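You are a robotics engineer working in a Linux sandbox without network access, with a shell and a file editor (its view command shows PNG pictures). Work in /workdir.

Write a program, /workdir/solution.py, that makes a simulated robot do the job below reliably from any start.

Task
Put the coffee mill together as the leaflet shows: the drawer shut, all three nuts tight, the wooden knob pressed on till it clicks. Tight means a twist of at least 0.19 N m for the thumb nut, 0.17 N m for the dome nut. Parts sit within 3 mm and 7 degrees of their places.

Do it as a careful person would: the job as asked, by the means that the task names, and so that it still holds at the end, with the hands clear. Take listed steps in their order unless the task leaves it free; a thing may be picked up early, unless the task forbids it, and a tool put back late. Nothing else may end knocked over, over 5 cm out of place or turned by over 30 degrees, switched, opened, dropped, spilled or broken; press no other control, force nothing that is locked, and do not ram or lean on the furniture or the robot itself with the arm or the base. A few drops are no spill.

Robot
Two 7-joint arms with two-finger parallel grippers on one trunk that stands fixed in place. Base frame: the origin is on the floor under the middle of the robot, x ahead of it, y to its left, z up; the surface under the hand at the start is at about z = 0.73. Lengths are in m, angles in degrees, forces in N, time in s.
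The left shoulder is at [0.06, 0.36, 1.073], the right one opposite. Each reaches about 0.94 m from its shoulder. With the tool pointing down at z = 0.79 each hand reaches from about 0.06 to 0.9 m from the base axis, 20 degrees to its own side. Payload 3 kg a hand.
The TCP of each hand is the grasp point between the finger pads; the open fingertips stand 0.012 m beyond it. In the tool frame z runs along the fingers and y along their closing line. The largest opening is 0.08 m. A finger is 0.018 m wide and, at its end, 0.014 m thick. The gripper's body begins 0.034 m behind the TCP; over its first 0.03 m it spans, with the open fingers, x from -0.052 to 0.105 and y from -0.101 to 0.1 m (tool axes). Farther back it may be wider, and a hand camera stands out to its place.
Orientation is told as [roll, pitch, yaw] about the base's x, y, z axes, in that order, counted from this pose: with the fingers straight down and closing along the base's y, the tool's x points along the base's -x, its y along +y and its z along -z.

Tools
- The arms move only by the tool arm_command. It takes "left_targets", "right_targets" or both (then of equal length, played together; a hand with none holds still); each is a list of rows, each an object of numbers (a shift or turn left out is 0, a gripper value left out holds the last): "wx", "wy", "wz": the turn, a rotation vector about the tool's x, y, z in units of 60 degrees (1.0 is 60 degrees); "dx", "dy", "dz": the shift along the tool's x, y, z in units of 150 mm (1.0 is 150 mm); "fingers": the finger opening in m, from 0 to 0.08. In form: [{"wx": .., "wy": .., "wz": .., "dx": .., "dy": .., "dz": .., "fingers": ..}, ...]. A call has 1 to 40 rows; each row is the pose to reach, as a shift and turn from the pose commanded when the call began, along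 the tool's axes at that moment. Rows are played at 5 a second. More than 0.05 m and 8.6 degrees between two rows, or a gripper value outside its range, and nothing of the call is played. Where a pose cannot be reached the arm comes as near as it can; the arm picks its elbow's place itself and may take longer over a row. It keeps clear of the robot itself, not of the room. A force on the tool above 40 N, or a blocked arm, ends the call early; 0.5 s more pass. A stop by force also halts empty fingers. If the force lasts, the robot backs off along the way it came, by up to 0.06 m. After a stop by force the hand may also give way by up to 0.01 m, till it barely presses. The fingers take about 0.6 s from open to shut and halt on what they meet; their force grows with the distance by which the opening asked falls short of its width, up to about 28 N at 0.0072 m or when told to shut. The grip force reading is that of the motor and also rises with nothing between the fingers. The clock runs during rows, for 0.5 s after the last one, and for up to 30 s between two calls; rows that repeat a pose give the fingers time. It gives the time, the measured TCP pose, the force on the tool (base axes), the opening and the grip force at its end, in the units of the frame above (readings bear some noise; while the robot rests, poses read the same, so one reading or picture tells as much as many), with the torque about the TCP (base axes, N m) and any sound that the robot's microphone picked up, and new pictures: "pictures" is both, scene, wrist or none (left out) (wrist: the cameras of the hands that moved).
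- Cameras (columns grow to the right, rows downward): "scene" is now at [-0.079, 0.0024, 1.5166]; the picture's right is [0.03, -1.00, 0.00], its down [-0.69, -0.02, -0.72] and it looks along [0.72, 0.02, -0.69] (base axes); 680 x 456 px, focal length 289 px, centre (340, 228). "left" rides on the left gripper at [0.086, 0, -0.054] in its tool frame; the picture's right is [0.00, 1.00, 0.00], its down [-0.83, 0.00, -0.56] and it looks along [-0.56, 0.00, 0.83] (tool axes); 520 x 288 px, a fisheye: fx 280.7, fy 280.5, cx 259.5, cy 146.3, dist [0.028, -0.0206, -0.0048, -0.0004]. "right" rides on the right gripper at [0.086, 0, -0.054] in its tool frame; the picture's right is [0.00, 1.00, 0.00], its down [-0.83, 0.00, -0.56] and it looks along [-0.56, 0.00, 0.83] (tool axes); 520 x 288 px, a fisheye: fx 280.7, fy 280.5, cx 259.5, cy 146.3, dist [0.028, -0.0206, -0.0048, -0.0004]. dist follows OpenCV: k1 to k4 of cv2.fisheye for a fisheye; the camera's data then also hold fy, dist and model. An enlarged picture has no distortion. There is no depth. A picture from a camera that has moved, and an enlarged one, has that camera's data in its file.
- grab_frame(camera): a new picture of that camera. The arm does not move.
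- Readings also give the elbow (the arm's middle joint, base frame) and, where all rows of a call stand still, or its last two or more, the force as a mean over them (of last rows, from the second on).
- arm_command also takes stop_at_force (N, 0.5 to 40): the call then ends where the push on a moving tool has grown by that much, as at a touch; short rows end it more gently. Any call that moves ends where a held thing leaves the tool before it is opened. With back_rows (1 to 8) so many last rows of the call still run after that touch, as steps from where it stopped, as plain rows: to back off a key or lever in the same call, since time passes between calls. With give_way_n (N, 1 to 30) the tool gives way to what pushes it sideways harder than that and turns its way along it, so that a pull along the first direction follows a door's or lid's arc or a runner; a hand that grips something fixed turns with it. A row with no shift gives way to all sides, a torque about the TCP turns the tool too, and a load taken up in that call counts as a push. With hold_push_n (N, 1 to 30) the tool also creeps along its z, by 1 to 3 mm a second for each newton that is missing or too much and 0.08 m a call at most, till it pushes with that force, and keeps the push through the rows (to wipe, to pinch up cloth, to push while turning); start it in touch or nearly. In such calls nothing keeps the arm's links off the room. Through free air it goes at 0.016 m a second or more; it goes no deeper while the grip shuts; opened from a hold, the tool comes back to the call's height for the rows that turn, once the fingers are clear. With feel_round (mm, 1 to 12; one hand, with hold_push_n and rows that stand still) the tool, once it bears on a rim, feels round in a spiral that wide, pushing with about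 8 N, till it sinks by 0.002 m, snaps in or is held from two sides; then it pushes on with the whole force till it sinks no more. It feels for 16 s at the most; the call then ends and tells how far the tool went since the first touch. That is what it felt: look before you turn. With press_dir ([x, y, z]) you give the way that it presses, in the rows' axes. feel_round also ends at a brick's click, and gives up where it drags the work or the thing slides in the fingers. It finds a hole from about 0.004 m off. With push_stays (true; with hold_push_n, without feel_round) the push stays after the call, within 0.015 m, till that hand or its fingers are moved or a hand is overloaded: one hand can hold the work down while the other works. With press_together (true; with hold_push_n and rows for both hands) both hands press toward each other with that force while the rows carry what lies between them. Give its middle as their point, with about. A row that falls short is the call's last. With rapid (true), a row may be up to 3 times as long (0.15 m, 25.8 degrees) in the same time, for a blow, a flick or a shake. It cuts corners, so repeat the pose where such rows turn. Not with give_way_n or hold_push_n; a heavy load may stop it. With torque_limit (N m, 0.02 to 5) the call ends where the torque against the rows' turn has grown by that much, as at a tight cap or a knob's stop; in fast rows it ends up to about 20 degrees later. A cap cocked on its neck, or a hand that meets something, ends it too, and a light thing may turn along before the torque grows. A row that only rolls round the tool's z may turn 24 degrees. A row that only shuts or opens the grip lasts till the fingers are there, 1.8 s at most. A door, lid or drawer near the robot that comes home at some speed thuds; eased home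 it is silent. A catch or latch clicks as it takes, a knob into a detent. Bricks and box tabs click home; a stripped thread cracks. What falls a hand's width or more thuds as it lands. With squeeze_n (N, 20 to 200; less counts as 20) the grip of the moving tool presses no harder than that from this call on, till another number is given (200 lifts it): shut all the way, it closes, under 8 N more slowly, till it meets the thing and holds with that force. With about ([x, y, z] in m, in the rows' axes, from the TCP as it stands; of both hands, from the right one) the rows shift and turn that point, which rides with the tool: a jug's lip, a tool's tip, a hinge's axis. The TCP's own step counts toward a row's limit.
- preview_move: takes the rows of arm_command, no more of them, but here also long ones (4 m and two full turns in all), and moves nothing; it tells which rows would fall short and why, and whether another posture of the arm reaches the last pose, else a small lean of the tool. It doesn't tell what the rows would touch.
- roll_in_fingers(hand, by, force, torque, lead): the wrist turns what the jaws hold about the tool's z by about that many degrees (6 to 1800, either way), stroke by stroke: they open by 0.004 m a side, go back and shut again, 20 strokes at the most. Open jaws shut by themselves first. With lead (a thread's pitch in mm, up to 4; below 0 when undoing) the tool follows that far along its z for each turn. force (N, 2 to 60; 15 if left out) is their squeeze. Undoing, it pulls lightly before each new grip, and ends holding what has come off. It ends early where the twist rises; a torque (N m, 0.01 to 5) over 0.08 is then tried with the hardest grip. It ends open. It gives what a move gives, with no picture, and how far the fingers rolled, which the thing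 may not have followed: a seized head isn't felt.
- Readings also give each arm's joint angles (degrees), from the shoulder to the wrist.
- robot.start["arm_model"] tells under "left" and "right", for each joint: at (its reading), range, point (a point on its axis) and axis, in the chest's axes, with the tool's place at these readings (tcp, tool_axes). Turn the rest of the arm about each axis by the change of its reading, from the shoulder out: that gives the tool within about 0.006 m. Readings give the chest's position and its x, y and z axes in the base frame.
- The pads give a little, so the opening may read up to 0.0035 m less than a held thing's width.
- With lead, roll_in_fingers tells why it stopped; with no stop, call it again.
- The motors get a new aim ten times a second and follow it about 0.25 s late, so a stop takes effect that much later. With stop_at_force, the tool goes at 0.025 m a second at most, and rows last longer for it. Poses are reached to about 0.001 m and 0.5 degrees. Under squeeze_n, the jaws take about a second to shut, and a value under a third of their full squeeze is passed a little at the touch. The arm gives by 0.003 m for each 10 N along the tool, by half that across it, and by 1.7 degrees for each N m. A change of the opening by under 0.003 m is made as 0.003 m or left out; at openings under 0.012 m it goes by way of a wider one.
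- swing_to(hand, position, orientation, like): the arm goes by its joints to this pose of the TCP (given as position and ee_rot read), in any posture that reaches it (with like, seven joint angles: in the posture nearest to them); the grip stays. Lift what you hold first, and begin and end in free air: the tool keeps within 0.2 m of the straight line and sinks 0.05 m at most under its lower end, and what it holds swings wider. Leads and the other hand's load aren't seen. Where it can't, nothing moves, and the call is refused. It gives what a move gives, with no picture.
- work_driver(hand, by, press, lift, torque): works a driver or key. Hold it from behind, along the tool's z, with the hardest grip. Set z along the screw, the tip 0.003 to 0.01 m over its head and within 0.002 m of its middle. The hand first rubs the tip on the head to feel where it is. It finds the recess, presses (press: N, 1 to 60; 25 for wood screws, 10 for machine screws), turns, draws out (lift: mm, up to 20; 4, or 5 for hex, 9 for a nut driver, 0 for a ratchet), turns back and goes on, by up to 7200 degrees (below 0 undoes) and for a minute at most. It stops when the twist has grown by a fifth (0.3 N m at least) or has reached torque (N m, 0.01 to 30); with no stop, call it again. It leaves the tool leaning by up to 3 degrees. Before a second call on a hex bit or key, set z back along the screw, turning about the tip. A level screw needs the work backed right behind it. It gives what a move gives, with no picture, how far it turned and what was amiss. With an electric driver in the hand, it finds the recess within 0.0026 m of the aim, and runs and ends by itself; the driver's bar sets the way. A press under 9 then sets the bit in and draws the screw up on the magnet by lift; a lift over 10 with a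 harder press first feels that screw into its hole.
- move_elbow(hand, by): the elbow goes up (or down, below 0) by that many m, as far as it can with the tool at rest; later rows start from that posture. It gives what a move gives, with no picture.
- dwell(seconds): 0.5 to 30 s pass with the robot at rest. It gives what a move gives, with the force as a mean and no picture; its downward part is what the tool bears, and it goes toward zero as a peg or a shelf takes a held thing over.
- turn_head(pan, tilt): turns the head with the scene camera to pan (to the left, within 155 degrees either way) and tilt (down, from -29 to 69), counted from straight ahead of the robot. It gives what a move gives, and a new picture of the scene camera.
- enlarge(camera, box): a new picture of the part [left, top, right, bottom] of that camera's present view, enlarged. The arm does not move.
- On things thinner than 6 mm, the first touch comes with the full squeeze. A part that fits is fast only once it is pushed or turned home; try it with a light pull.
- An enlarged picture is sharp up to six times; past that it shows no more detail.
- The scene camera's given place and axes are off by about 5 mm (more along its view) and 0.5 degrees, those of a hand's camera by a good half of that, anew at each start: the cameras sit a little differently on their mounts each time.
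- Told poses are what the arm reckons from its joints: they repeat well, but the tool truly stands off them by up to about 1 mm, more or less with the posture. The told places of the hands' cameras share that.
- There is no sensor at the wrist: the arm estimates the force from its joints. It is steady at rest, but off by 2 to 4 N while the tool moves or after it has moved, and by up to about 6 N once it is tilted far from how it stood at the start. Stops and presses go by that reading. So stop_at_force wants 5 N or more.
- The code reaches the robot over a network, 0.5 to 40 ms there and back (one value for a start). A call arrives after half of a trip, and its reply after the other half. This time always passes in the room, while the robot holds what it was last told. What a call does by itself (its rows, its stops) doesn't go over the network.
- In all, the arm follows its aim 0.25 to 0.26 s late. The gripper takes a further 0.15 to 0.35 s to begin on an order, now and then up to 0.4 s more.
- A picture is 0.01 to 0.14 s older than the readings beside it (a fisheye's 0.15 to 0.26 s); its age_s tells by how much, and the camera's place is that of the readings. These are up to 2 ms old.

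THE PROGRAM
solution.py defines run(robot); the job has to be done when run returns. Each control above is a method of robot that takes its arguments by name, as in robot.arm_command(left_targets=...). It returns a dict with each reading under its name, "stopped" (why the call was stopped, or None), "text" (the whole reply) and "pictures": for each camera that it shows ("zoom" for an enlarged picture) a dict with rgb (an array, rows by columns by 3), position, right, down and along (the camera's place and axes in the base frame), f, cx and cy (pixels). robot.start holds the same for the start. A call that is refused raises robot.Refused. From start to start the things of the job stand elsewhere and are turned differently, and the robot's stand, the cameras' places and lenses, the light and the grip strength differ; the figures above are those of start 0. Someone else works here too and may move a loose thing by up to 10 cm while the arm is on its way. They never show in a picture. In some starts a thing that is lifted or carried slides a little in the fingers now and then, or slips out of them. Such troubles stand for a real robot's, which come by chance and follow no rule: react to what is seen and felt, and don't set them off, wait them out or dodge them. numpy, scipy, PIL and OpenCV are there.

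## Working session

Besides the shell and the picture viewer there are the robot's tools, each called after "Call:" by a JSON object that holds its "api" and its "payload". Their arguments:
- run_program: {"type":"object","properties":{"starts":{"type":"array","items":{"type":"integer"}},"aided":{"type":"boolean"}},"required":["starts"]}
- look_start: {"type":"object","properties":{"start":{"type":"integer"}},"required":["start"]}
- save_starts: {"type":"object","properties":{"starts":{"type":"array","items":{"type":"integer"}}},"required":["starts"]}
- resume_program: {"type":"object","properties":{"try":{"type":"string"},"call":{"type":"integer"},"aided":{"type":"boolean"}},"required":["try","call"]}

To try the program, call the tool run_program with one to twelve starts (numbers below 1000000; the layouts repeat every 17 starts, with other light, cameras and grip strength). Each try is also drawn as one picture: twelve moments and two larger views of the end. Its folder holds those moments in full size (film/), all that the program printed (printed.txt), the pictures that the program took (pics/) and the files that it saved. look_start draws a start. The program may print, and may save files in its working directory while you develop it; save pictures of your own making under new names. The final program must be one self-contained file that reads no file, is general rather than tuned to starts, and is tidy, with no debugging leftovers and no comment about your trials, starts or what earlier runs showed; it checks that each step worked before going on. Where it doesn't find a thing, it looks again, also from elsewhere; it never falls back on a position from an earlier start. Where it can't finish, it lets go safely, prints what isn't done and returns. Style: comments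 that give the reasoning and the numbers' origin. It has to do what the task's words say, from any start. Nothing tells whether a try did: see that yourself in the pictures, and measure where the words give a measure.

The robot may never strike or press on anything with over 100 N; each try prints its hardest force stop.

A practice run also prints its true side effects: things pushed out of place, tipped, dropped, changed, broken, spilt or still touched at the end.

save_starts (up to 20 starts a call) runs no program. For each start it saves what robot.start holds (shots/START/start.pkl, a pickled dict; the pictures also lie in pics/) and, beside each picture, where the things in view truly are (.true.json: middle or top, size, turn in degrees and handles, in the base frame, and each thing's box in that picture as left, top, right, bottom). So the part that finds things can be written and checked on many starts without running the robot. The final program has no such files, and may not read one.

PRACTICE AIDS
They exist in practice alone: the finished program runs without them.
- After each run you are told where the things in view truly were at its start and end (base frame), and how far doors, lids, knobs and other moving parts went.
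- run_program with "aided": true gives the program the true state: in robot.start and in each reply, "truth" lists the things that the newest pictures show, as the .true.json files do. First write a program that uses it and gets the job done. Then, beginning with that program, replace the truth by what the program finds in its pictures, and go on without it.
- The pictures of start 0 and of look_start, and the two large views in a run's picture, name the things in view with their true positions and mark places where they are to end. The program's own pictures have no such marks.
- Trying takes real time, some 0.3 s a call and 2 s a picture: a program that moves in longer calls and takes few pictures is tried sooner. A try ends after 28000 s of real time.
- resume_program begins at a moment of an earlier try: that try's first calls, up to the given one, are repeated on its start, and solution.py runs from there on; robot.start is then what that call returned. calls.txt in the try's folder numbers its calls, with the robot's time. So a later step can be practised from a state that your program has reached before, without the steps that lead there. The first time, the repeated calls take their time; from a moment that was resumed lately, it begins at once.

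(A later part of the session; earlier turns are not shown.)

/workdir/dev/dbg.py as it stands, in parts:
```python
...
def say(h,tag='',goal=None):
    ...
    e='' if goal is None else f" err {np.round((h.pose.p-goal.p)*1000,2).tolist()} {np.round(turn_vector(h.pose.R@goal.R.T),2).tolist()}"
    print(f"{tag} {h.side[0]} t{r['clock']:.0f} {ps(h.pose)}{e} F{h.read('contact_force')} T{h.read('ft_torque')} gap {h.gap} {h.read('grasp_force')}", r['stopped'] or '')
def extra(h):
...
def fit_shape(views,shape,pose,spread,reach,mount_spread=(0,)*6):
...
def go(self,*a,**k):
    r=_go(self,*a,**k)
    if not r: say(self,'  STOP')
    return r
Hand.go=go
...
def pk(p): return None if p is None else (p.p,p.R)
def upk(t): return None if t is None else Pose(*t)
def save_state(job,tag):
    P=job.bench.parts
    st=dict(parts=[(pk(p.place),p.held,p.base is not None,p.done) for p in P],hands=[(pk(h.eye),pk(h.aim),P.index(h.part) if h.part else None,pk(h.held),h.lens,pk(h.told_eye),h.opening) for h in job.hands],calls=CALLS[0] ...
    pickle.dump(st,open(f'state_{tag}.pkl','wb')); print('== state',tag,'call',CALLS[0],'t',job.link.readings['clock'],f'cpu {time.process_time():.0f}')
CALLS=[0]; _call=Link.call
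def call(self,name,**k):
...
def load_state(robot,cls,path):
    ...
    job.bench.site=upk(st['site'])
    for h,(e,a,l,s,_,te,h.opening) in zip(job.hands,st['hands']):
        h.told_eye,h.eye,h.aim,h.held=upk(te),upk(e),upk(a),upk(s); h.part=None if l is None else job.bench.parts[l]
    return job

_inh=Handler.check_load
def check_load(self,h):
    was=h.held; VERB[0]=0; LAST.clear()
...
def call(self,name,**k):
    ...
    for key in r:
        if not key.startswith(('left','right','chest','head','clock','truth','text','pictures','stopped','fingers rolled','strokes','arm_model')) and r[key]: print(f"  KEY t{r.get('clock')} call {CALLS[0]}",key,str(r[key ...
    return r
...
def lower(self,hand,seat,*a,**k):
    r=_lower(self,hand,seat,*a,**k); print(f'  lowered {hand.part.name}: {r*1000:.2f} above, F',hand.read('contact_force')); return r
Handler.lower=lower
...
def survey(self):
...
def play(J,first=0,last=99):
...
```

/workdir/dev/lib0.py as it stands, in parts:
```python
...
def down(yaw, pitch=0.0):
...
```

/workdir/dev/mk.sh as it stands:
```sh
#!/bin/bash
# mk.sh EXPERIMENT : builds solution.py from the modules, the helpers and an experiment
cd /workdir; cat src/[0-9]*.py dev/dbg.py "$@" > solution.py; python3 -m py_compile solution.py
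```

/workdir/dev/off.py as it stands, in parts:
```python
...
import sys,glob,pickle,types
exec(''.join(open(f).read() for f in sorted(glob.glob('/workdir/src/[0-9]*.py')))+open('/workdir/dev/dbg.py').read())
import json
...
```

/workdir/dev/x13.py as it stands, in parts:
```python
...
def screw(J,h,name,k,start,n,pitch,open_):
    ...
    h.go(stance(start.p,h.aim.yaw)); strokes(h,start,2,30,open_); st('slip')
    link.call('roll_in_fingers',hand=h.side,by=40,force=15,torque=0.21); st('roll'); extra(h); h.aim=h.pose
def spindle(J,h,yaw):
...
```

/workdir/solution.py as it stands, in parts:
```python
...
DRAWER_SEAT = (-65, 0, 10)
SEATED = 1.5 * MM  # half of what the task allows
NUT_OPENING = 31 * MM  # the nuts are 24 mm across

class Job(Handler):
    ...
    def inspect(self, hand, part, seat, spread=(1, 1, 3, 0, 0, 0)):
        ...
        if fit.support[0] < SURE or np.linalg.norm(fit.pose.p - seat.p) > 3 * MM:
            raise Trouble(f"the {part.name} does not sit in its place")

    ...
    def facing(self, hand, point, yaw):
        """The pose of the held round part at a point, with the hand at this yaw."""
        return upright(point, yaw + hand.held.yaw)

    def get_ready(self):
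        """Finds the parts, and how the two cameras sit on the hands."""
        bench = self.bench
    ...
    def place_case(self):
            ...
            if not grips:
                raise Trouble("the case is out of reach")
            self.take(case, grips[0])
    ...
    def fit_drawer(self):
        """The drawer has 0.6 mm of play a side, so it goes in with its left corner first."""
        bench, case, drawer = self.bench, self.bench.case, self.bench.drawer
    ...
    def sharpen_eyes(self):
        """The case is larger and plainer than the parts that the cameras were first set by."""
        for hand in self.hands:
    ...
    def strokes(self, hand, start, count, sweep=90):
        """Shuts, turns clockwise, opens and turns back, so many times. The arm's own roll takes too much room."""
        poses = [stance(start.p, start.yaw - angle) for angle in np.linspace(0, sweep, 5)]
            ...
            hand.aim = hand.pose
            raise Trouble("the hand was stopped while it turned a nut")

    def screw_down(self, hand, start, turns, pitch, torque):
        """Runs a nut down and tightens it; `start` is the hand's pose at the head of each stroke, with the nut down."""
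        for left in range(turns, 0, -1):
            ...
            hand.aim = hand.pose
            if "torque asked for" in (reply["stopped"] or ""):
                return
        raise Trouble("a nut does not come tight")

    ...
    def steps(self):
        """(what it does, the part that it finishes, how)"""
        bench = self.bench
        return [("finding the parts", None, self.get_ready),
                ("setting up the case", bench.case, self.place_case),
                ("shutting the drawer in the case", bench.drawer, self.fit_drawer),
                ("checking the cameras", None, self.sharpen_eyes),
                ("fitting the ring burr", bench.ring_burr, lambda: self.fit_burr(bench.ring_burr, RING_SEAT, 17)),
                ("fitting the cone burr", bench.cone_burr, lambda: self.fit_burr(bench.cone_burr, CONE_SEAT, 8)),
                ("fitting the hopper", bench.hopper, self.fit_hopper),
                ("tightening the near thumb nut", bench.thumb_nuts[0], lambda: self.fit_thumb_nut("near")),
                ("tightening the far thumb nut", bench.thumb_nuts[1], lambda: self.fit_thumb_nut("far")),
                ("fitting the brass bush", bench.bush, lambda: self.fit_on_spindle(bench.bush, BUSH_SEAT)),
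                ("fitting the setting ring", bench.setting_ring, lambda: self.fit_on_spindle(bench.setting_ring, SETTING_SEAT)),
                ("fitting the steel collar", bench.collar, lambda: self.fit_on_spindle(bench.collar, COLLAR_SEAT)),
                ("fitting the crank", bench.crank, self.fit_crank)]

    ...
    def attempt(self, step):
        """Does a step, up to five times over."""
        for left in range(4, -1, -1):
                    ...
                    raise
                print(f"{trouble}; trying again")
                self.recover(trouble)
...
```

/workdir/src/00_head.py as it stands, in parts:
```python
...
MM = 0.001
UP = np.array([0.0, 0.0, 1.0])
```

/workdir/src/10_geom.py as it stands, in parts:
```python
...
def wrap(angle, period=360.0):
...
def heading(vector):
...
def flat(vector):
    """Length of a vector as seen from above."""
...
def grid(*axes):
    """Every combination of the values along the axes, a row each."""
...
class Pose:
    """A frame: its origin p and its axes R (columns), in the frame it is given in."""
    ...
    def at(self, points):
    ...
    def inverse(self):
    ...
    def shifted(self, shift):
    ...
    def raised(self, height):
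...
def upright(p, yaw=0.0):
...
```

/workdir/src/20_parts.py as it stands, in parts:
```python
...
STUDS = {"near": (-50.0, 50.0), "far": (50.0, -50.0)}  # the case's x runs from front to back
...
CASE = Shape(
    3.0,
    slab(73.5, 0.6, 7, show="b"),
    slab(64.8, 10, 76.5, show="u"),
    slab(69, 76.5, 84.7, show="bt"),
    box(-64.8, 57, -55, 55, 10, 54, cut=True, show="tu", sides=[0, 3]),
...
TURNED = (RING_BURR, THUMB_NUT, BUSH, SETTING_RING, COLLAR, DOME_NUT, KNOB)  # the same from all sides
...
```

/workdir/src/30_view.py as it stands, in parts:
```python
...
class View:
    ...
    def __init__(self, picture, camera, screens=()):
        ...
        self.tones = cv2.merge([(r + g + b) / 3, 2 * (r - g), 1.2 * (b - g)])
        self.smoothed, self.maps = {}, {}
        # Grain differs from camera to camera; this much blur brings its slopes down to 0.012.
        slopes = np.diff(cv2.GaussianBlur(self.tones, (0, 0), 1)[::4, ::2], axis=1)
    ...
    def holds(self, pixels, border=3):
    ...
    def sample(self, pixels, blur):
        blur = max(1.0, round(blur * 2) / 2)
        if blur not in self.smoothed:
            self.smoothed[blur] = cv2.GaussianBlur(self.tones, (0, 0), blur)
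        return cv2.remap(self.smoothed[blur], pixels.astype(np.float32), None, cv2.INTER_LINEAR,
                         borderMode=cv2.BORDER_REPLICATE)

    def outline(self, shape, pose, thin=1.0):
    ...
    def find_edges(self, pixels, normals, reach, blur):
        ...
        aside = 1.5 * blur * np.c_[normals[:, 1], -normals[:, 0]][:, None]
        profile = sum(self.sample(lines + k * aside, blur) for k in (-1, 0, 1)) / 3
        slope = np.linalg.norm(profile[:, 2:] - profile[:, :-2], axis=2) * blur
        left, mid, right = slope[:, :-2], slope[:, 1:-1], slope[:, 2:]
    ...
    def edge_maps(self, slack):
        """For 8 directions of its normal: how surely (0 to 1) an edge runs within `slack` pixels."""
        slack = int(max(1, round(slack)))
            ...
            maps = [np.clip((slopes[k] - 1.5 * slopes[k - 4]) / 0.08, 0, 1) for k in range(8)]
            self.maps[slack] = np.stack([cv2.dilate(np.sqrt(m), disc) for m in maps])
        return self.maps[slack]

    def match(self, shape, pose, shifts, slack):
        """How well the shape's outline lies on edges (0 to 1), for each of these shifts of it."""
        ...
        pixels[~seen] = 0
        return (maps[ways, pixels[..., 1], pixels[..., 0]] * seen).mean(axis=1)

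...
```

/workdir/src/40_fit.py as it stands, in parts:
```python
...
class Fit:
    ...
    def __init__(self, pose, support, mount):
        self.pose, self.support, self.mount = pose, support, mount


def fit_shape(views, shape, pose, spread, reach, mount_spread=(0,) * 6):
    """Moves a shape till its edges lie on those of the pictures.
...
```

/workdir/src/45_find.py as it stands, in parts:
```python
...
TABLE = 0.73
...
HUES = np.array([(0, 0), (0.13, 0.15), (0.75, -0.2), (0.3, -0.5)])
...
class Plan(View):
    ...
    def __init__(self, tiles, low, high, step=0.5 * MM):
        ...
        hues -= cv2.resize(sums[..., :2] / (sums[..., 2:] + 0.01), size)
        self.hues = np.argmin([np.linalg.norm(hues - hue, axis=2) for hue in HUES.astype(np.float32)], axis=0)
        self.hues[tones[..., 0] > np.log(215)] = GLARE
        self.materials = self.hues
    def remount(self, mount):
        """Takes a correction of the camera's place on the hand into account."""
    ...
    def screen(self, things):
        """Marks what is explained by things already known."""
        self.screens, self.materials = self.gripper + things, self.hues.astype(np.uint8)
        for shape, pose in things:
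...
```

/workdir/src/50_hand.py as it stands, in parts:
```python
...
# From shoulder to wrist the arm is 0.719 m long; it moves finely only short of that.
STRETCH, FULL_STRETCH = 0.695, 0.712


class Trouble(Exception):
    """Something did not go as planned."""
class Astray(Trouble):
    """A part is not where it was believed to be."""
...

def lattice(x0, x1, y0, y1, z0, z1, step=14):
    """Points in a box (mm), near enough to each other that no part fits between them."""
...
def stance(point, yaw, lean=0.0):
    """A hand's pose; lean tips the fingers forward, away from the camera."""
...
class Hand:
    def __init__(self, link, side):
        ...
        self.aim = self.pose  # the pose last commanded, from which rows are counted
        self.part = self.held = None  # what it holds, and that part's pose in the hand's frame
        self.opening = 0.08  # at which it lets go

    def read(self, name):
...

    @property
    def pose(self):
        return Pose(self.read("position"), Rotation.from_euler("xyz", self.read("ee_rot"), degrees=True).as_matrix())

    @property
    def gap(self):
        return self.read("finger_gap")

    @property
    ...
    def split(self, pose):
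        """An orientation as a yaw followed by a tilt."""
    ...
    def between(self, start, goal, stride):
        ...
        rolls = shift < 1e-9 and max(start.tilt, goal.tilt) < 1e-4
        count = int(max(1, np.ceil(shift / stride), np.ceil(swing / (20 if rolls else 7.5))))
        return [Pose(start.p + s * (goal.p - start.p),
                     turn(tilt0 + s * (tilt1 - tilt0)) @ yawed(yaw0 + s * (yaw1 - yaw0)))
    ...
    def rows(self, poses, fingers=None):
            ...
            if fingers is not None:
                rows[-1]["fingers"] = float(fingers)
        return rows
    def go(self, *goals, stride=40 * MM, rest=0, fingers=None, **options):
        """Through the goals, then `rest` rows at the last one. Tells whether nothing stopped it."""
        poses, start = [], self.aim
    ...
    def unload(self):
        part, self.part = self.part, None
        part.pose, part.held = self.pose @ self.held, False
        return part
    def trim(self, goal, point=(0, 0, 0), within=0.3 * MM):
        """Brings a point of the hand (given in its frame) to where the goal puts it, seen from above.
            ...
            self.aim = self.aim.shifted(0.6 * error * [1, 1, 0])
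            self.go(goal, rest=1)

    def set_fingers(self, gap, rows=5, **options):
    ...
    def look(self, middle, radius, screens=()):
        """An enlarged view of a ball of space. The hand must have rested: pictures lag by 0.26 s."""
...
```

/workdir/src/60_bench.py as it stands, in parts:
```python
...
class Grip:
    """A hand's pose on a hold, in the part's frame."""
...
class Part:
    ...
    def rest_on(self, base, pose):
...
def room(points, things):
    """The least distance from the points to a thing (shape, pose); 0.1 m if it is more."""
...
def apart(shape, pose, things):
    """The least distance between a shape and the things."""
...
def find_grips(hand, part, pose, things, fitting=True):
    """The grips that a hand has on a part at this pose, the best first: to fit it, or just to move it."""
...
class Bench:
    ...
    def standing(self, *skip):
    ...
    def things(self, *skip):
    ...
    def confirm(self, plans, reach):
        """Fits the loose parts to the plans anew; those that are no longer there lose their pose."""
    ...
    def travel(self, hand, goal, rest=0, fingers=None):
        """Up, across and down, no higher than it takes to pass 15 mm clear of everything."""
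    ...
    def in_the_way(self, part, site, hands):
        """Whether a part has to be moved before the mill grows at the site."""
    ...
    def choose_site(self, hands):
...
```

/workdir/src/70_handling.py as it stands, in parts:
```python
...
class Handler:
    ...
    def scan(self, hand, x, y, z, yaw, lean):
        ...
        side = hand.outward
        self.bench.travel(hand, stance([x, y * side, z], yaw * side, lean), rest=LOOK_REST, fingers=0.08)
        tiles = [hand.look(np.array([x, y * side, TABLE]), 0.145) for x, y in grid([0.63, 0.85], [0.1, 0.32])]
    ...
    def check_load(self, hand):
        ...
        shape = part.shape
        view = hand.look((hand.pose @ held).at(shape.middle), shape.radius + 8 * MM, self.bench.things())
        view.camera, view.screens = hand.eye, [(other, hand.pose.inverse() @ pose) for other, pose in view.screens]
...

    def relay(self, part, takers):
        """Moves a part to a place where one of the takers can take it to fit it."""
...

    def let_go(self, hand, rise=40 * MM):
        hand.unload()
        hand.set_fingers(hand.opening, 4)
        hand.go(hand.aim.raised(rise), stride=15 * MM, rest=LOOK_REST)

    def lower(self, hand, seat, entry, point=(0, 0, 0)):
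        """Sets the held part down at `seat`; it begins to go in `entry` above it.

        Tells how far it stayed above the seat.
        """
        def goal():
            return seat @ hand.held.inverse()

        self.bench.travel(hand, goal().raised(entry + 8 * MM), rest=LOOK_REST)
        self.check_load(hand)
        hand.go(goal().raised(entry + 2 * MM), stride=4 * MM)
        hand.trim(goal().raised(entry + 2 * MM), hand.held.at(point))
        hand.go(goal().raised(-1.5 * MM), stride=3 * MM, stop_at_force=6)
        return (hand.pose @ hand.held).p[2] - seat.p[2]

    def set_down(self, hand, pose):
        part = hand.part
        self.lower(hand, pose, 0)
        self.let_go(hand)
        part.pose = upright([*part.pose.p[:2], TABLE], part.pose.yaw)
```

View /workdir/pics/c2.png

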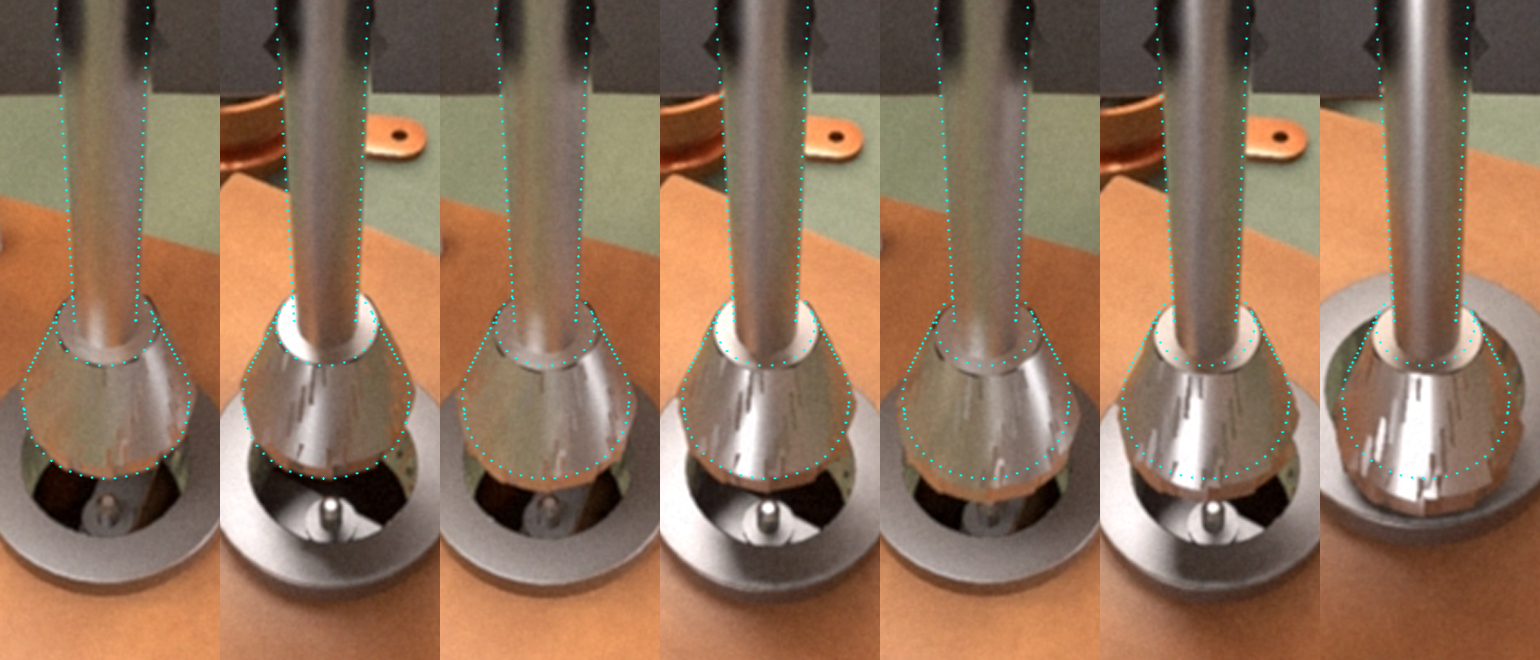

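```bash
cd /workdir; grep -v "stops so far" runs/027_start0/printed.txt | cut -c1-220 | tail -42; sed -n 176,200p runs/027_start0/calls.txt | tr '\n' ';'; ls runs/027_start0/film; ls runs/027_start0/*.jpg | tail -8
```

```text
  fit[30] cone (604.01,-199.20,730.31 r[0.0, 0.0, 0.74]) d[0.05, -0.42, 0.31] sup[0.81, 0.79]
  fit[31] cone (604.01,-199.20,730.31 r[0.0, 0.0, 0.76]) d[0.05, -0.42, 0.31] sup[0.82, 0.78]
  fit[32] cone (604.30,-198.73,729.93 r[0.0, 0.0, 0.76]) d[0.29, 0.47, -0.38] sup[0.78]
  taken gap 0.0097 28.7
  KEY t320.2 call 192 heard thud
the cone burr was not where it should be; trying again
  RECOVER t320 call 192
   T cone burr [0.634, -0.018, 0.788] yaw -86.0 tilt 3 [0.73, 0.846]
max(hand.gap, hand.opening), 3)
    ~~~~~~~~~~~~~~~~^^^^^^^^^^^^^^^^^^^^^^^^^^^^^^^^
  File "solution.py", line 787, in set_fingers
    return self.go(rest=rows, fingers=gap, **options)
           ~~~~~~~^^^^^^^^^^^^^^^^^^^^^^^^^^^^^^^^^^^
  File "solution.py", line 1569, in go
    r=_go(self,*a,**k)
  File "solution.py", line 751, in go
    reply = self.link.call("arm_command", **{self.side + "_targets": self.rows(batch, fingers)}, **options)
  File "solution.py", line 1622, in call
    CALLS[0]+=1; r=_call(self,name,**k)
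                   ~~~~~^^^^^^^^^^^^^^^
  File "solution.py", line 662, in call
    reply = getattr(self.robot, name)(**arguments)
           ~~~~~~~~~~~~^^
Refused: 0.0801 is not a number from 0 to 0.08

   T cone burr [0.634, -0.018, 0.788] yaw -86.0 tilt 3 [0.73, 0.846]
   T mill case [0.653, 0.08, 0.78] yaw 0.0 tilt 0 [0.73, 0.831]
   T brass bush [0.634, -0.135, 0.736] yaw -27.0 tilt 0 [0.73, 0.743]
   T ring burr [0.653, 0.08, 0.811] yaw -18.0 tilt 0 [0.799, 0.823]
   T wooden knob [0.927, -0.17, 0.75] yaw 10.0 tilt 0 [0.73, 0.77]
   T mill drawer [0.632, 0.08, 0.763] yaw 0.0 tilt 0 [0.74, 0.786]
   T setting ring [0.693, -0.293, 0.734] yaw 7.0 tilt 0 [0.73, 0.738]
   T copper hopper [0.818, 0.169, 0.753] yaw 19.0 tilt 0 [0.73, 0.777]
   T crank [0.747, -0.256, 0.743] yaw -3.0 tilt 0 [0.73, 0.756]
   T thumb nut [0.596, 0.309, 0.741] yaw 10.0 tilt 0 [0.73, 0.752]
   T thumb nut [0.763, 0.297, 0.741] yaw 1.0 tilt 0 [0.73, 0.752]
   T dome nut [0.779, -0.36, 0.741] yaw 7.0 tilt 0 [0.73, 0.753]
   T steel collar [0.605, -0.297, 0.735] yaw 18.0 tilt 0 [0.73, 0.74]
176 296.7 s enlarge;177 297.6 s arm_command;178 301.9 s arm_command;179 301.9 s enlarge;180 304.7 s arm_command;181 304.7 s enlarge;182 306.9 s arm_command;183 306.9 s enlarge;184 309.6 s arm_command;185 310.5 s arm_command;186 311.4 s arm_command;187 312.3 s arm_command;188 313.2 s arm_command;189 315.4 s arm_command;190 316.3 s arm_command;191 317.5 s arm_command;192 320.2 s arm_command;193 320.2 s enlarge;194 320.2 s enlarge;00_0s.png
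01_47s.png
02_61s.png
03_80s.png
04_101s.png
05_129s.png
06_145s.png
07_174s.png
08_208s.png
09_251s.png
10_280s.png
11_320s.png
runs/027_start0/v027_case.jpg
runs/027_start0/v028_held.jpg
runs/027_start0/v029_ring.jpg
runs/027_start0/v030_cone.jpg
runs/027_start0/v031_cone.jpg
runs/027_start0/v032_cone.jpg
runs/027_start0/v033_recover.jpg
runs/027_start0/v034_fail.jpg
```

```bash
cd /workdir; cp -r src /tmp/src_bak2; python3 - <<'E'
import re
def sub(f,a,b,n=1):
    s=open(f).read(); assert a in s,(f,a); open(f,'w').write(s.replace(a,b,n))
f='src/30_view.py'
sub(f,"        self.smoothed, self.maps = {}, {}\n","        self.maps = {}\n")
sub(f,'''        blur = max(1.0, round(blur * 2) / 2)
        if blur not in self.smoothed:
            self.smoothed[blur] = cv2.GaussianBlur(self.tones, (0, 0), blur)
        return cv2.remap(self.smoothed[blur], pixels.astype(np.float32), None, cv2.INTER_LINEAR,
                         borderMode=cv2.BORDER_REPLICATE)
''','''        """The blurred tones at a table of pixels."""
        left, top = np.maximum(pixels.min(axis=(0, 1)) - 3 * blur, 0).astype(int)
        right, bottom = (pixels.max(axis=(0, 1)) + 3 * blur + 2).astype(int)
        smooth = cv2.GaussianBlur(self.tones[top:bottom, left:right], (0, 0), blur)
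        return cv2.remap(smooth, (pixels - (left, top)).astype(np.float32), None, cv2.INTER_LINEAR,
                         borderMode=cv2.BORDER_REPLICATE)
''')
sub(f,'''        profile = sum(self.sample(lines + k * aside, blur) for k in (-1, 0, 1)) / 3
''','''        profile = sum(np.split(self.sample(np.vstack([lines - aside, lines, lines + aside]), blur), 3)) / 3
''')
sub(f,'''how surely (0 to 1) an edge runs''','''how surely (0 to 255) an edge runs''')
sub(f,'''            self.maps[slack] = np.stack([cv2.dilate(np.sqrt(m), disc) for m in maps])
''','''            self.maps = {slack: np.stack([cv2.dilate(np.uint8(255 * np.sqrt(m)), disc) for m in maps])}
''')
sub(f,'''* seen).mean(axis=1)''','''* seen).mean(axis=1) / 255''')
f='src/45_find.py'
sub(f,'''        self.hues = np.argmin([np.linalg.norm(hues - hue, axis=2) for hue in HUES.astype(np.float32)], axis=0)
''','''        self.hues = np.uint8(np.argmin([np.linalg.norm(hues - hue, axis=2) for hue in np.float32(HUES)], axis=0))
''')
sub(f,"self.hues.astype(np.uint8)","self.hues.copy()")
f='src/40_fit.py'
sub(f,'''        self.pose, self.support, self.mount = pose, support, mount
''','''        self.pose, self.support, self.mount = pose, support, mount
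        # A true fit finds 0.7 to 0.95 of the edges, less in glare or grain; a false one 0.15 to 0.3.
        self.sure = min(support) > 0.4 and np.mean(support) > 0.5
''')
f='src/50_hand.py'
sub(f,'''rows[-1]["fingers"] = float(fingers)''','''rows[-1]["fingers"] = min(float(fingers), WIDE)''')
sub(f,'''STRETCH, FULL_STRETCH = 0.695, 0.712
''','''STRETCH, FULL_STRETCH = 0.695, 0.712
WIDE = 0.08  # the jaws' largest opening
''')
sub(f,"self.opening = 0.08  #","self.opening = WIDE  #")
sub(f,'''        """Through the goals, then `rest` rows at the last one. Tells whether nothing stopped it."""''','''        """Through the goals, then `rest` rows at the last one. Tells whether nothing stopped it."""''')
sub(f,'''        count = int(max(1, np.ceil(shift / stride), np.ceil(swing / (20 if rolls else 7.5))))
''','''        # A stop acts 0.25 s late and the arm gives 3 mm for 10 N: sinking 12 mm a row, a hit stays under 90 N.
        sink = (start.p[2] - goal.p[2]) / (12 * MM)
        count = int(np.ceil(max(1, shift / stride, sink, swing / (20 if rolls else 7.5))))
''')
sub(f,'''            self.go(goal, rest=1)
''','''            if not self.go(goal, rest=1):
                break
''')
E
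cat dev/s1.py; grep -n "def seat\|SURE" src/*.py
```

```text
exec(open('/workdir/dev/off.py').read())
def load(s):
    f=glob.glob(f'/workdir/runs/02[56]_start{s}/survey.pkl')[0]
    out,T=pickle.load(open(f,'rb')); res={}
    for tag,side,pose,eye,gap,vs in out:
        hp=upk(pose)
        res[tag,side]=[View(dict(rgb=r,f=f,cx=c[0],cy=c[1]),upk(cam),[(gripper_shape(gap),hp)]) for r,cam,f,c in vs]
    return res,[t for t in T if t['name'] in SHAPES]
def mosaic(views,low,high,step=0.5*MM):
    eye=views[0].camera.p; f=(eye[2]-TABLE)/step
    camera=Pose(eye,np.array([[0,-1,0],[-1,0,0],[0,0,-1.]]).T)
    size=np.round((np.array(high)-low)[::-1]/step).astype(int)
    centre=(np.array(high)-eye[:2])[::-1]/step
    rgb=np.zeros((size[1],size[0],3),np.float32); w=np.zeros((size[1],size[0],1),np.float32)
    K=lambda f,c:np.array([[f,0,c[0]-.5],[0,f,c[1]-.5],[0,0,1]])
    for v in views:
        H=K(f,centre)@camera.R.T@v.camera.R@np.linalg.inv(K(v.f,v.centre))
        h_,w_=v.rgb.shape[:2]
        a=np.minimum(*np.meshgrid(np.minimum(np.arange(w_),np.arange(w_)[::-1]),np.minimum(np.arange(h_),np.arange(h_)[::-1]))).astype(np.float32)**2
        a=cv2.warpPerspective(a,H,tuple(size))[...,None]
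        rgb+=a*cv2.warpPerspective(v.rgb,H,tuple(size),borderMode=cv2.BORDER_REPLICATE); w+=a
    return View(dict(rgb=(rgb/np.maximum(w,1e-6)).astype(np.uint8),f=f,cx=centre[0],cy=centre[1]),camera,views[0].screens)
if __name__=='__main__':
    res,T=load(int(sys.argv[1])); rows=[]
    for tag in 'AB':
        ims=[mosaic(res[tag,side],lo,hi).rgb for side,lo,hi in (('left',(.5,-.06),(1.0,.46)),('right',(.5,-.46),(1.0,.06)))]
        rows.append(np.hstack(ims))
    im=np.vstack(rows); cv2.imwrite('pics/a.png',cv2.resize(im,None,fx=.7,fy=.7,interpolation=cv2.INTER_AREA)[...,::-1])
src/70_handling.py:6:SURE = 0.6  # share of a part's edges that must show for it to count as found
src/70_handling.py:77:        if min(fit.support) < SURE:
src/70_handling.py:92:        if min(fit.support) < SURE:
src/70_handling.py:114:        if fit.support[0] < SURE:
src/70_handling.py:136:        if last.support[0] < SURE or flat(last.pose.p - part.pose.p) > 2 * MM:
src/80_steps.py:14:    def seat(self, x, y, z, yaw=0):
src/80_steps.py:24:        if fit.support[0] < SURE or np.linalg.norm(fit.pose.p - seat.p) > 3 * MM:
src/80_steps.py:95:            if fit.support[0] < SURE or flat(fit.pose.p - case.pose.p) > 4 * MM:
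```

```bash
cd /workdir; python3 - <<'E'
def sub(f,a,b,n=1):
    s=open(f).read(); assert a in s,(f,a); open(f,'w').write(s.replace(a,b,n))
def cut(f,a,b,new):
    s=open(f).read(); i=s.index(a); j=s.index(b,i) if b else len(s); open(f,'w').write(s[:i]+new+s[j:])
f='src/70_handling.py'
sub(f,"SURE = 0.6  # share of a part's edges that must show for it to count as found\n","SEATED = 1.5 * MM  # half of what the task allows\n")
sub(f,"if min(fit.support) < SURE:","if not fit.sure:",2)
sub(f,"fingers=0.08)","fingers=WIDE)")
cut(f,"    def check_load(","    def relay(",'''    def unmoved(self, hand, part, within):
        """Whether one look from where the hand is shows a part within so many mm of where it was."""
        fit = fit_shape([self.sight(hand, part)], part.shape, part.pose, (2, 2, 1, 0, 0, 0), 2)
        return fit.sure and flat(fit.pose.p - part.pose.p) < within * MM

    def check_load(self, hand):
        """Looks how the held part sits in the fingers. Tells whether that could be made out."""
        part, held = hand.part, hand.held
        shape = part.shape
        view = hand.look((hand.pose @ held).at(shape.middle), shape.radius + 8 * MM, self.bench.things())
        view.camera, view.screens = hand.eye, [(other, hand.pose.inverse() @ pose) for other, pose in view.screens]
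        spread = (1, 1, 1, 1, 2, 0 if shape in TURNED else 2)
        fits = [fit_shape([view], shape, held, spread, 1.5)]
        # Between flat pads a part can slide in x and z, and swing about the closing line.
        shifts = grid(np.arange(-10, 11), [0], np.arange(-14, 9)) * MM
        starts = []
        for pitch in np.arange(-15, 16, 3 if shape.radius < 30 * MM else 1.5):
            swung = held.swung([0, pitch, 0], np.zeros(3))
            scores = view.match(shape, swung, shifts, 0.5 * MM)
            starts.append((scores.max(), swung.shifted(shifts[scores.argmax()])))
        for _, start in sorted(starts, key=lambda row: -row[0])[:2]:
            fits.append(fit_shape([view], shape, start, spread, 1.5))
        fit = max(fits, key=lambda fit: fit.support[0] + 0.05 * (fit is fits[0]))
        # One picture is good to about 1 mm along its line of sight; within that the grip knows better.
        if fit.sure and np.linalg.norm(fit.pose.at(shape.hull) - held.at(shape.hull), axis=1).max() > 1.2 * MM:
            hand.held = fit.pose
        return fit.sure

    def take(self, part, grip):
        """Measures a part, grips it and lifts it 15 mm."""
        hand, hold = grip.hand, grip.hold
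        self.use(hand)
        goal = part.pose @ grip.pose
        if goal.tilt < 1 and part.shape.round:
            stations = self.both_sides(hand, part.middle, part.top + 30 * MM, goal.yaw)
        else:
            stations = [goal.raised(part.top + 70 * MM - goal.p[2])]
        self.measure(hand, part, stations, hold.opening)
        goal = part.pose @ grip.pose
        # A last look from just above, in case someone has moved it meanwhile.
        self.bench.travel(hand, goal.raised(part.top + 20 * MM - goal.p[2]), rest=LOOK_REST)
        if not self.unmoved(hand, part, 2):
            raise Astray(part)
        if hand.go(goal, stride=5 * MM, stop_at_force=8):
            hand.trim(goal)
            hand.set_fingers(0.0, 6)
        if abs(hand.gap - hold.width) > 4 * MM:
            hand.set_fingers(hold.opening, 4)
            raise Astray(part)
        held = hand.pose.inverse() @ part.pose
        part.held, hand.part, hand.grip = True, part, grip
        hand.held = held.shifted([0, -held.at(hold.point)[1], 0])  # the jaws draw it to their middle
        hand.go(goal.raised(15 * MM), stride=8 * MM)

''')
cut(f,"    def let_go(",None,'''    def let_go(self, hand, rise=40 * MM):
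        hand.unload()
        hand.set_fingers(hand.grip.hold.opening, 4)
        hand.go(hand.aim.raised(rise), stride=15 * MM, rest=LOOK_REST)

    def lower(self, hand, seat, *entries):
        """Sinks the held part to `seat`, lining it up just before each height (mm) at which it enters something.

        Tells whether it got there.
        """
        for entry in entries:
            if not hand.go(hand.bearing(seat, entry + 2), stride=5 * MM, stop_at_force=8):
                break
            hand.trim(hand.bearing(seat, entry + 2), hand.held.p)
        # The force reads up to 4 N off once the arm moves, so a first stop may be a false one.
        for force in 6, 9:
            hand.go(hand.bearing(seat, -1.5), stride=3 * MM, stop_at_force=force)
            if hand.load.p[2] - seat.p[2] < SEATED:
                return True
        return False

    def set_down(self, hand, pose):
        part = hand.part
        self.bench.travel(hand, hand.bearing(pose, 20), rest=LOOK_REST)
        self.check_load(hand)
        self.lower(hand, pose)
        self.let_go(hand)
        part.pose = upright([*part.pose.p[:2], TABLE], part.pose.yaw)

    def put_back(self, hand):
        """Sets the held part down on the table, where it was taken if there is still room."""
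        part, bench = hand.part, self.bench
        free = apart(part.shape, part.pose, bench.things()) > 10 * MM
        spot = part.pose if free else bench.free_spot(part, hand.grip, [hand])
        if not spot:
            raise Trouble(f"there is no room to set the {part.name} down")
        self.set_down(hand, spot)
''')
f='src/50_hand.py'
sub(f,'''        self.part = self.held = None  # what it holds, and that part's pose in the hand's frame
        self.opening = WIDE  # at which it lets go
''','''        self.part = self.grip = self.held = None  # what it holds, how, and that part's pose in the hand's frame
''')
sub(f,'''    @property
    def force(self):
        return np.array(self.read("contact_force"))
''','''    @property
    def load(self):
        return self.pose @ self.held

    def bearing(self, pose, above=0.0):
        """The hand's pose that has its load at this pose, or so many mm above it."""
        return (pose @ self.held.inverse()).raised(above * MM)
''')
sub(f,"part.pose, part.held = self.pose @ self.held, False","part.pose, part.held = self.load, False")
sub(f,'''def lattice(''','''class Askew(Trouble):
    """A held part will not go in as it is held."""

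    def __init__(self, hand):
        super().__init__(f"the {hand.part.name} did not go in as it was held")
        self.hand = hand


def lattice(''')
f='src/70_handling.py'
sub(f,"(hand.pose @ held).at(shape.middle), shape.radius + 8","hand.load.at(shape.middle), shape.radius + 8")
E
cat > src/80_steps.py <<'E'


# ----------------------------------------------------------- the leaflet's steps
# Heights are in mm over the case's foot, as measured on the parts and on the finished mill.

RING_SEAT, CONE_SEAT, HOPPER_SEAT, NUT_SEAT, STUD_TIP = 69, 63, 85, 90, 101
BUSH_SEAT, SETTING_SEAT, COLLAR_SEAT, CRANK_SEAT, DOME_SEAT = 127, 140, 148, 159, 167.3
SHOULDER, SQUARE_TOP, SPINDLE_TIP = 159, 166.3, 177  # of the spindle
DRAWER_SEAT = (-65, 0, 10)
NUT_OPENING = 31 * MM  # the nuts are 24 mm across


class Job(Handler):
    def seat(self, x, y, z, yaw=0):
        return self.bench.case.pose @ upright(np.array([x, y, z]) * MM, yaw)

    def on_spindle(self, z):
        return self.bench.cone_burr.pose.at(UP * (z - CONE_SEAT) * MM)

    def inspect(self, hand, part, seat, spread=(1, 1, 3, 0, 0, 0)):
        """Looks whether a part that was let go sits at its seat in the mill; if in doubt, from two more sides."""
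        part.rest_on(self.bench.case, seat)
        views = [self.sight(hand, part)]
        for again in True, False:
            fit = fit_shape(views, part.shape, seat, spread, 2.5)
            if fit.sure and np.linalg.norm(fit.pose.p - seat.p) < 2.5 * MM:
                return
            views = []
            for station in self.both_sides(hand, part.middle, part.top + 30 * MM, -30 * hand.outward) * again:
                self.bench.travel(hand, station, rest=LOOK_REST)
                views.append(self.sight(hand, part))
        raise Trouble(f"the {part.name} does not sit in its place")

    def put(self, hand, part, locate, seat, *entries):
        """Fetches a part and lowers it onto `seat()`, which rests on what `locate()` measures.

        The mill is measured with the empty hand, which sees more of it, and again if the part catches.
        """
        self.use(hand)
        locate()
        self.fetch(part, [hand])
        for _ in range(3):
            self.bench.travel(hand, hand.bearing(seat(), entries[0] + 15), rest=LOOK_REST)
            if self.unmoved(hand, self.bench.case, 3):
                if not self.check_load(hand):
                    break
                if self.lower(hand, seat(), *entries):
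                    return seat()
                hand.go(rest=2, hold_push_n=6, feel_round=2)
                hand.go(hand.aim.raised(seat().p[2] - hand.load.p[2] - 1 * MM), stride=3 * MM, stop_at_force=6)
                if hand.load.p[2] - seat().p[2] < SEATED:
                    return seat()
                hand.go(hand.aim.raised((entries[0] + 15) * MM + seat().p[2] - hand.load.p[2]), stride=5 * MM)
            locate()
        raise Askew(hand)

    def facing(self, hand, point, yaw):
        """The pose of the held round part at a point, with the hand at this yaw."""
        return upright(point, yaw + hand.held.yaw)

    def get_ready(self):
        """Finds the parts, and how the two cameras sit on the hands."""
        bench = self.bench
        plans = self.survey()
        for hand, part in (self.left, bench.drawer), (self.right, bench.ring_burr):
            if not part.pose:
                raise Astray(part)
            if hand.eye is hand.told_eye:
                self.use(hand)
                mount = self.calibrate(hand, part)
                for plan in plans[hand]:
                    plan.remount(mount)
        bench.confirm(sum(plans.values(), []), 6)
        near, far = bench.thumb_nuts  # the right hand gets the one that stands nearer to it
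        if near.place and far.place and near.place.p[1] < far.place.p[1]:
            near.place, far.place = far.place, near.place

    def place_case(self):
        bench, case = self.bench, self.bench.case
        for part in case, bench.drawer:
            if not part.pose:
                raise Astray(part)
        if not self.right.part:
            bench.choose_site(self.hands)
            for part in bench.standing(case, bench.drawer):
                if bench.in_the_way(part, bench.site, self.hands):
                    self.relay(part, self.hands)
            # There is seldom room to put the drawer aside, so the left hand keeps it meanwhile.
            self.fetch(bench.drawer, [self.left])
            grips = find_grips(self.right, case, case.pose, bench.things(case), fitting=False)
            if not grips:
                raise Trouble("the case is out of reach")
            self.take(case, grips[0])
        self.set_down(self.right, bench.site)

    def fit_drawer(self):
        """The drawer has 0.6 mm of play a side, so it goes in with its left corner first."""
        bench, case, drawer = self.bench, self.bench.case, self.bench.drawer
        hand = self.left
        if not drawer.base:
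            self.fetch(drawer, [hand])
            self.use(hand)

            def corner(x, y, yaw=0, z=12.5):  # the hand's pose that puts that corner here, 2.5 mm off the floor
                return hand.bearing(self.seat(x, y, z, yaw) @ Pose([-114.1 * MM, -54.35 * MM, 0]))

            self.measure(hand, case, [corner(54, 54, z=142), corner(4, 54, z=122)])
            bench.travel(hand, corner(-90, 52, -4), rest=LOOK_REST)
            if not self.check_load(hand):
                raise Askew(hand)
            hand.go(corner(-69, 52, -4), stride=8 * MM, rest=1)
            for way in (-60.8, 52, -4), (-60.3, 56.2, -4), (-58, 56, -0.5), (-46, 54.35):
                hand.go(corner(*way), stride=3 * MM, stop_at_force=8)
            # The case slides at 3 N, less than the arm can feel, so the camera tells whether it caught.
            hand.go(rest=LOOK_REST)
            fit = fit_shape([hand.look(self.seat(-65, 0, 50).p, 0.09)], CASE, case.pose, (4, 2, 0.5, 0, 0, 2), 4)
            if not fit.sure or flat(fit.pose.p - case.pose.p) > 5 * MM:
                hand.go(corner(-90, 54.35), stride=8 * MM)
                raise Astray(case)
            hand.go(corner(4, 54.35), stride=5 * MM, stop_at_force=8)
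            hand.go(corner(4, 54.35, z=10))
            drawer.rest_on(case, hand.unload().pose)
            hand.set_fingers(hand.grip.hold.opening, 4)
            hand.go(hand.aim @ Pose(0.04 * UP))

        def pusher(x):  # leaning fingertips on the drawer's knob, which stands 24.5 mm before its origin
            return self.seat(x, 0, 38) @ stance([0, 0, 0], 0, 25)

        hand.go(pusher(-160).raised(0.04), pusher(-160), fingers=0.0, rest=2)
        hand.go(pusher(-102), stride=5 * MM, stop_at_force=8)
        hand.go(pusher(-130), pusher(-130).raised(0.09), rest=LOOK_REST, fingers=WIDE)
        drawer.pose = self.seat(*DRAWER_SEAT)
        self.measure(hand, case, [hand.aim])
        self.inspect(hand, drawer, self.seat(*DRAWER_SEAT), (3, 1, 1, 0, 0, 1))

    def sharpen_eyes(self):
        """The case is larger and plainer than the parts that the cameras were first set by."""
        for hand in self.hands:
            self.use(hand)
            self.calibrate(hand, self.bench.case)

    def fit_burr(self, part, z, *entries):
        hand, case = self.right, self.bench.case

        def locate():
            self.measure(hand, case, self.both_sides(hand, case.pose.p, TABLE + 0.15, 30))

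        def seat():
            pose = self.facing(hand, self.seat(0, 0, z).p, 30)
            # The spindle's square lies square to the case, so that the crank can point to the right.
            return pose if part.shape in TURNED else upright(pose.p, pose.yaw + wrap(case.pose.yaw - pose.yaw, 90))

        place = self.put(hand, part, locate, seat, *entries)
        self.let_go(hand)
        self.inspect(hand, part, place)

    def fit_hopper(self):
        hand, hopper, case = self.left, self.bench.hopper, self.bench.case

        def locate():
            over = self.seat(0, 0, HOPPER_SEAT + 160, 45) @ stance([0, 0, 0], 0, hopper.leans[0])
            self.measure(hand, case, [over @ Pose([0, aside, 0]) for aside in (0.09, -0.09, 0)])

        def seat():
            return min((self.seat(0, 0, HOPPER_SEAT, yaw) for yaw in (45, 225)), key=lambda pose: abs(wrap(hand.bearing(pose).yaw)))

        place = self.put(hand, hopper, locate, seat, SPINDLE_TIP - HOPPER_SEAT, STUD_TIP - HOPPER_SEAT)
        self.let_go(hand, 0.07)
        self.inspect(hand, hopper, place, (2, 2, 2, 0, 0, 2))

    def regrip(self, hand, nut):
        hand.set_fingers(0.0, 1)
        if abs(hand.gap - nut.holds[0].width) > 4 * MM:
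            nut.base = None
            raise Astray(nut)

    def strokes(self, hand, start, count, sweep=90):
        """Shuts, turns clockwise, opens and turns back, so many times. The arm's own roll takes too much room."""
        poses = [stance(start.p, start.yaw - angle) for angle in np.linspace(0, sweep, 5)]
        rows = hand.rows(poses[:1], 0.0) + hand.rows(poses[1:]) + hand.rows(poses[-1:], NUT_OPENING) + hand.rows(poses[-2::-1])
        if self.link.call("arm_command", **{hand.side + "_targets": rows * count})["stopped"]:
            hand.aim = hand.pose
            raise Trouble("the hand was stopped while it turned a nut")

    def screw_down(self, hand, nut, start, turns, pitch, torque):
        """Runs a nut down and tightens it; `start` is the hand's pose at the head of each stroke, with the nut down."""
        def back(above=0.0):
            hand.go(stance(start.p + above * UP, hand.aim.yaw), start.raised(above))

        for left in range(turns, 0, -1):
            back(left * pitch)
            self.regrip(hand, nut)
            self.strokes(hand, hand.aim, 4)
        for _ in range(5):
            # The twist that the arm reads ripples by 0.15 N m, so 0.3 is the least that it can stop at.
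            for _ in range(6):
                back()
                self.regrip(hand, nut)
                free = hand.go(*(stance(start.p, start.yaw - angle) for angle in range(10, 91, 10)), torque_limit=0.3)
                hand.set_fingers(NUT_OPENING, 1)
                if not free:
                    break
            back()
            self.strokes(hand, start, 2, 30)  # the pads slip at about 0.36 N m
            reply = self.link.call("roll_in_fingers", hand=hand.side, by=40, force=15, torque=torque)
            hand.aim = hand.pose
            if "torque asked for" in (reply["stopped"] or ""):
                return
        raise Trouble("a nut does not come tight")

    def fit_thumb_nut(self, stud):
        bench, case = self.bench, self.bench.case
        hand = self.left if stud == "near" else self.right
        nut = bench.thumb_nuts[list(STUDS).index(stud)]
        # The strokes swing the hand 45 degrees either way from facing the spindle, clear of the hopper.
        yaw = case.pose.yaw + heading(-np.array(STUDS[stud])) + 45

        def locate():
            tip = self.seat(*STUDS[stud], STUD_TIP).p
            self.measure(hand, case, self.both_sides(hand, tip, TABLE + 0.15, yaw), reach=3, focus=(tip, 0.04))

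        def seat():  # it drops 5 mm over the stud, and the thread takes it the last 6
            return self.facing(hand, self.seat(*STUDS[stud], NUT_SEAT + 6).p, yaw)

        if nut.base:
            locate()
            bench.travel(hand, stance(self.seat(*STUDS[stud], NUT_SEAT + 60).p, yaw), fingers=NUT_OPENING)
        else:
            self.put(hand, nut, locate, seat, STUD_TIP - NUT_SEAT - 6)
            nut.rest_on(case, hand.unload().pose)
        self.screw_down(hand, nut, stance(self.seat(*STUDS[stud], NUT_SEAT + 23).p, yaw), 5, 1 * MM, 0.21)
        hand.go(hand.aim.raised(0.03), rest=LOOK_REST)
        self.measure(hand, case, [hand.aim], reach=3)
        self.inspect(hand, nut, self.seat(*STUDS[stud], NUT_SEAT))

    def find_spindle(self, hand, yaw):
        tip = self.on_spindle(SPINDLE_TIP)
        self.measure(hand, self.bench.cone_burr, self.both_sides(hand, tip, tip[2] + 0.03, yaw), reach=2,
                     focus=(tip - 15 * MM * UP, 25 * MM))

    def fit_on_spindle(self, part, z):
        hand = self.right
        place = self.put(hand, part, lambda: self.find_spindle(hand, 30), lambda: self.facing(hand, self.on_spindle(z), 30),
                         SPINDLE_TIP - z, SHOULDER - z)
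        self.let_go(hand)
        self.inspect(hand, part, place)

    def fit_crank(self):
        bench, hand = self.bench, self.right

        def seat():
            yaw = bench.case.pose.yaw + wrap(bench.cone_burr.pose.yaw - bench.case.pose.yaw, 90)
            return upright(self.on_spindle(CRANK_SEAT), yaw)

        place = self.put(hand, bench.crank, lambda: self.find_spindle(hand, bench.case.pose.yaw + 90), seat,
                         SPINDLE_TIP - CRANK_SEAT, SQUARE_TOP - CRANK_SEAT)
        self.let_go(hand)
        self.inspect(hand, bench.crank, place, (1, 1, 3, 1, 1, 3))

    def steps(self):
        """(what it does, the part that it finishes, how)"""
        bench = self.bench
        return [("finding the parts", None, self.get_ready),
                ("setting up the case", bench.case, self.place_case),
                ("shutting the drawer in the case", bench.drawer, self.fit_drawer),
                ("checking the cameras", None, self.sharpen_eyes),
                ("fitting the ring burr", bench.ring_burr, lambda: self.fit_burr(bench.ring_burr, RING_SEAT, 17)),
                ("fitting the cone burr", bench.cone_burr, lambda: self.fit_burr(bench.cone_burr, CONE_SEAT, 31, 8)),
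                ("fitting the hopper", bench.hopper, self.fit_hopper),
                ("tightening the near thumb nut", bench.thumb_nuts[0], lambda: self.fit_thumb_nut("near")),
                ("tightening the far thumb nut", bench.thumb_nuts[1], lambda: self.fit_thumb_nut("far")),
                ("fitting the brass bush", bench.bush, lambda: self.fit_on_spindle(bench.bush, BUSH_SEAT)),
                ("fitting the setting ring", bench.setting_ring, lambda: self.fit_on_spindle(bench.setting_ring, SETTING_SEAT)),
                ("fitting the steel collar", bench.collar, lambda: self.fit_on_spindle(bench.collar, COLLAR_SEAT)),
                ("fitting the crank", bench.crank, self.fit_crank)]

    def recover(self, trouble):
        """Lifts the hands clear; looks for a part that has gone astray, and sets one down that is badly held."""
        for hand in self.hands:
            if not hand.part:
                hand.set_fingers(max(hand.gap, NUT_OPENING), 3)
            hand.go(hand.aim.raised(30 * MM), stride=10 * MM)
        if isinstance(trouble, Askew):
            self.put_back(trouble.hand)
        if isinstance(trouble, Astray):
            if not trouble.part.base:
                trouble.part.pose = None
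            self.survey()

    def attempt(self, step):
        """Does a step, up to five times over."""
        trouble = None
        for _ in range(5):
            try:
                if trouble:
                    print(f"{trouble}; trying again")
                    self.recover(trouble)
                return step()
            except Trouble as error:
                trouble = error
        raise trouble
E
python3 - <<'E'
def sub(f,a,b,n=1):
    s=open(f).read(); assert a in s,(f,a); open(f,'w').write(s.replace(a,b,n))
f='/workdir/dev/dbg.py'
sub(f,"pk(h.told_eye),h.opening) for h","pk(h.told_eye),h.grip and (P.index(h.part) if h.part else None,pk(h.grip.pose))) for h")
sub(f,"for h,(e,a,l,s,_,te,h.opening) in zip","for h,(e,a,l,s,_,te,g) in zip")
sub(f,"h.part=None if l is None else job.bench.parts[l]\n","h.part=None if l is None else job.bench.parts[l]\n        if h.part: h.grip=Grip(h,h.part.holds[0],upk(g[1]) if isinstance(g,tuple) else h.held.inverse())\n")
sub(f,"'strokes','arm_model'))","'strokes','arm_model','stops so far'))")
sub(f,"""print(f'  lowered {hand.part.name}: {r*1000:.2f} above, F',hand.read('contact_force')); return r""","""print(f'  lowered {hand.part.name}: {(hand.load.p[2]-seat.p[2])*1000:.2f} above, F',hand.read('contact_force')); return r""")
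sub(f,"    if not r: say(self,'  STOP')\n","    if not r or 'feel_round' in k: say(self,'  STOP')\n")
sub(f,"r['stopped'] or '')","(r['stopped'] or '')[:130])")
sub(f,"    CALLS[0]+=1; r=_call(self,name,**k)\n","    CALLS[0]+=1; r=_call(self,name,**k)\n    if name=='roll_in_fingers': print('  roll',r.get('fingers rolled'),r['stopped'])\n")
E
cat > dev/x16.py <<'E'
def run(robot):
    KEEP[0]=0; play(load_state(robot,Job,'/workdir/runs/027_start0/state_4.pkl'),5)
E
dev/mk.sh dev/x16.py; cat dev/s3.py; OMP_NUM_THREADS=1 /usr/bin/time -v python3 dev/s3.py 12 2>&1 | egrep -v "^\s+(Page|Swap|File|Socket|Signal|Vol|Invol|Major|Minor|Average|Exit|Percent|System)"
```

```text
__name__='x'; exec(open('/workdir/dev/s1.py').read()); VERB[0]=0
for s in map(int,sys.argv[1:]):
    res,T=load(s); t0=time.process_time()
    plans=[Plan(res[tag,side],*np.array(((.53,-.03),(.97,.43)) if side=='left' else ((.53,-.43),(.97,.03)))) for tag in 'AB' for side in ('right','left')]
    B=Bench(); B.identify(plans); t1=time.process_time(); row=[]
    for p in B.parts:
        if not p.pose: row.append(p.name+' MISSING'); continue
        tr=min((true_pose(t) for t in T if t['name']==TRUE.get(p.name,p.name)),key=lambda P:flat(P.p-p.pose.p))
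        e=flat(tr.p-p.pose.p)*1000; dy=0 if p.shape.round else wrap(tr.yaw-p.pose.yaw,180 if p.shape is HOPPER else 360)
        for pl in plans: pl.screen(B.things(p))
        m=[round(pl.rate(p,p.pose,5)[0],2) for pl in plans if pl.shows(p.shape,p.pose)]
        if e>7 or abs(dy)>2 or max(m+[0])<.62: row.append(f'{p.name} e{e:.0f} y{dy:.0f} {np.array(m).tolist()}')
    print(s,f'{t1-t0:.0f}s',row,flush=True)
bash: line 580: /usr/bin/time: No such file or directory
```

```bash
cd /workdir; echo "import resource; print('MB',resource.getrusage(0).ru_maxrss//1024)" >> dev/s3.py; OMP_NUM_THREADS=1 python3 dev/s3.py 12 15
```

```text
12 42s []
15 41s ['cone burr e1 y0 [0.56, 0.59]', 'dome nut e1 y0 [0.49, 0.51]']
MB 530
```

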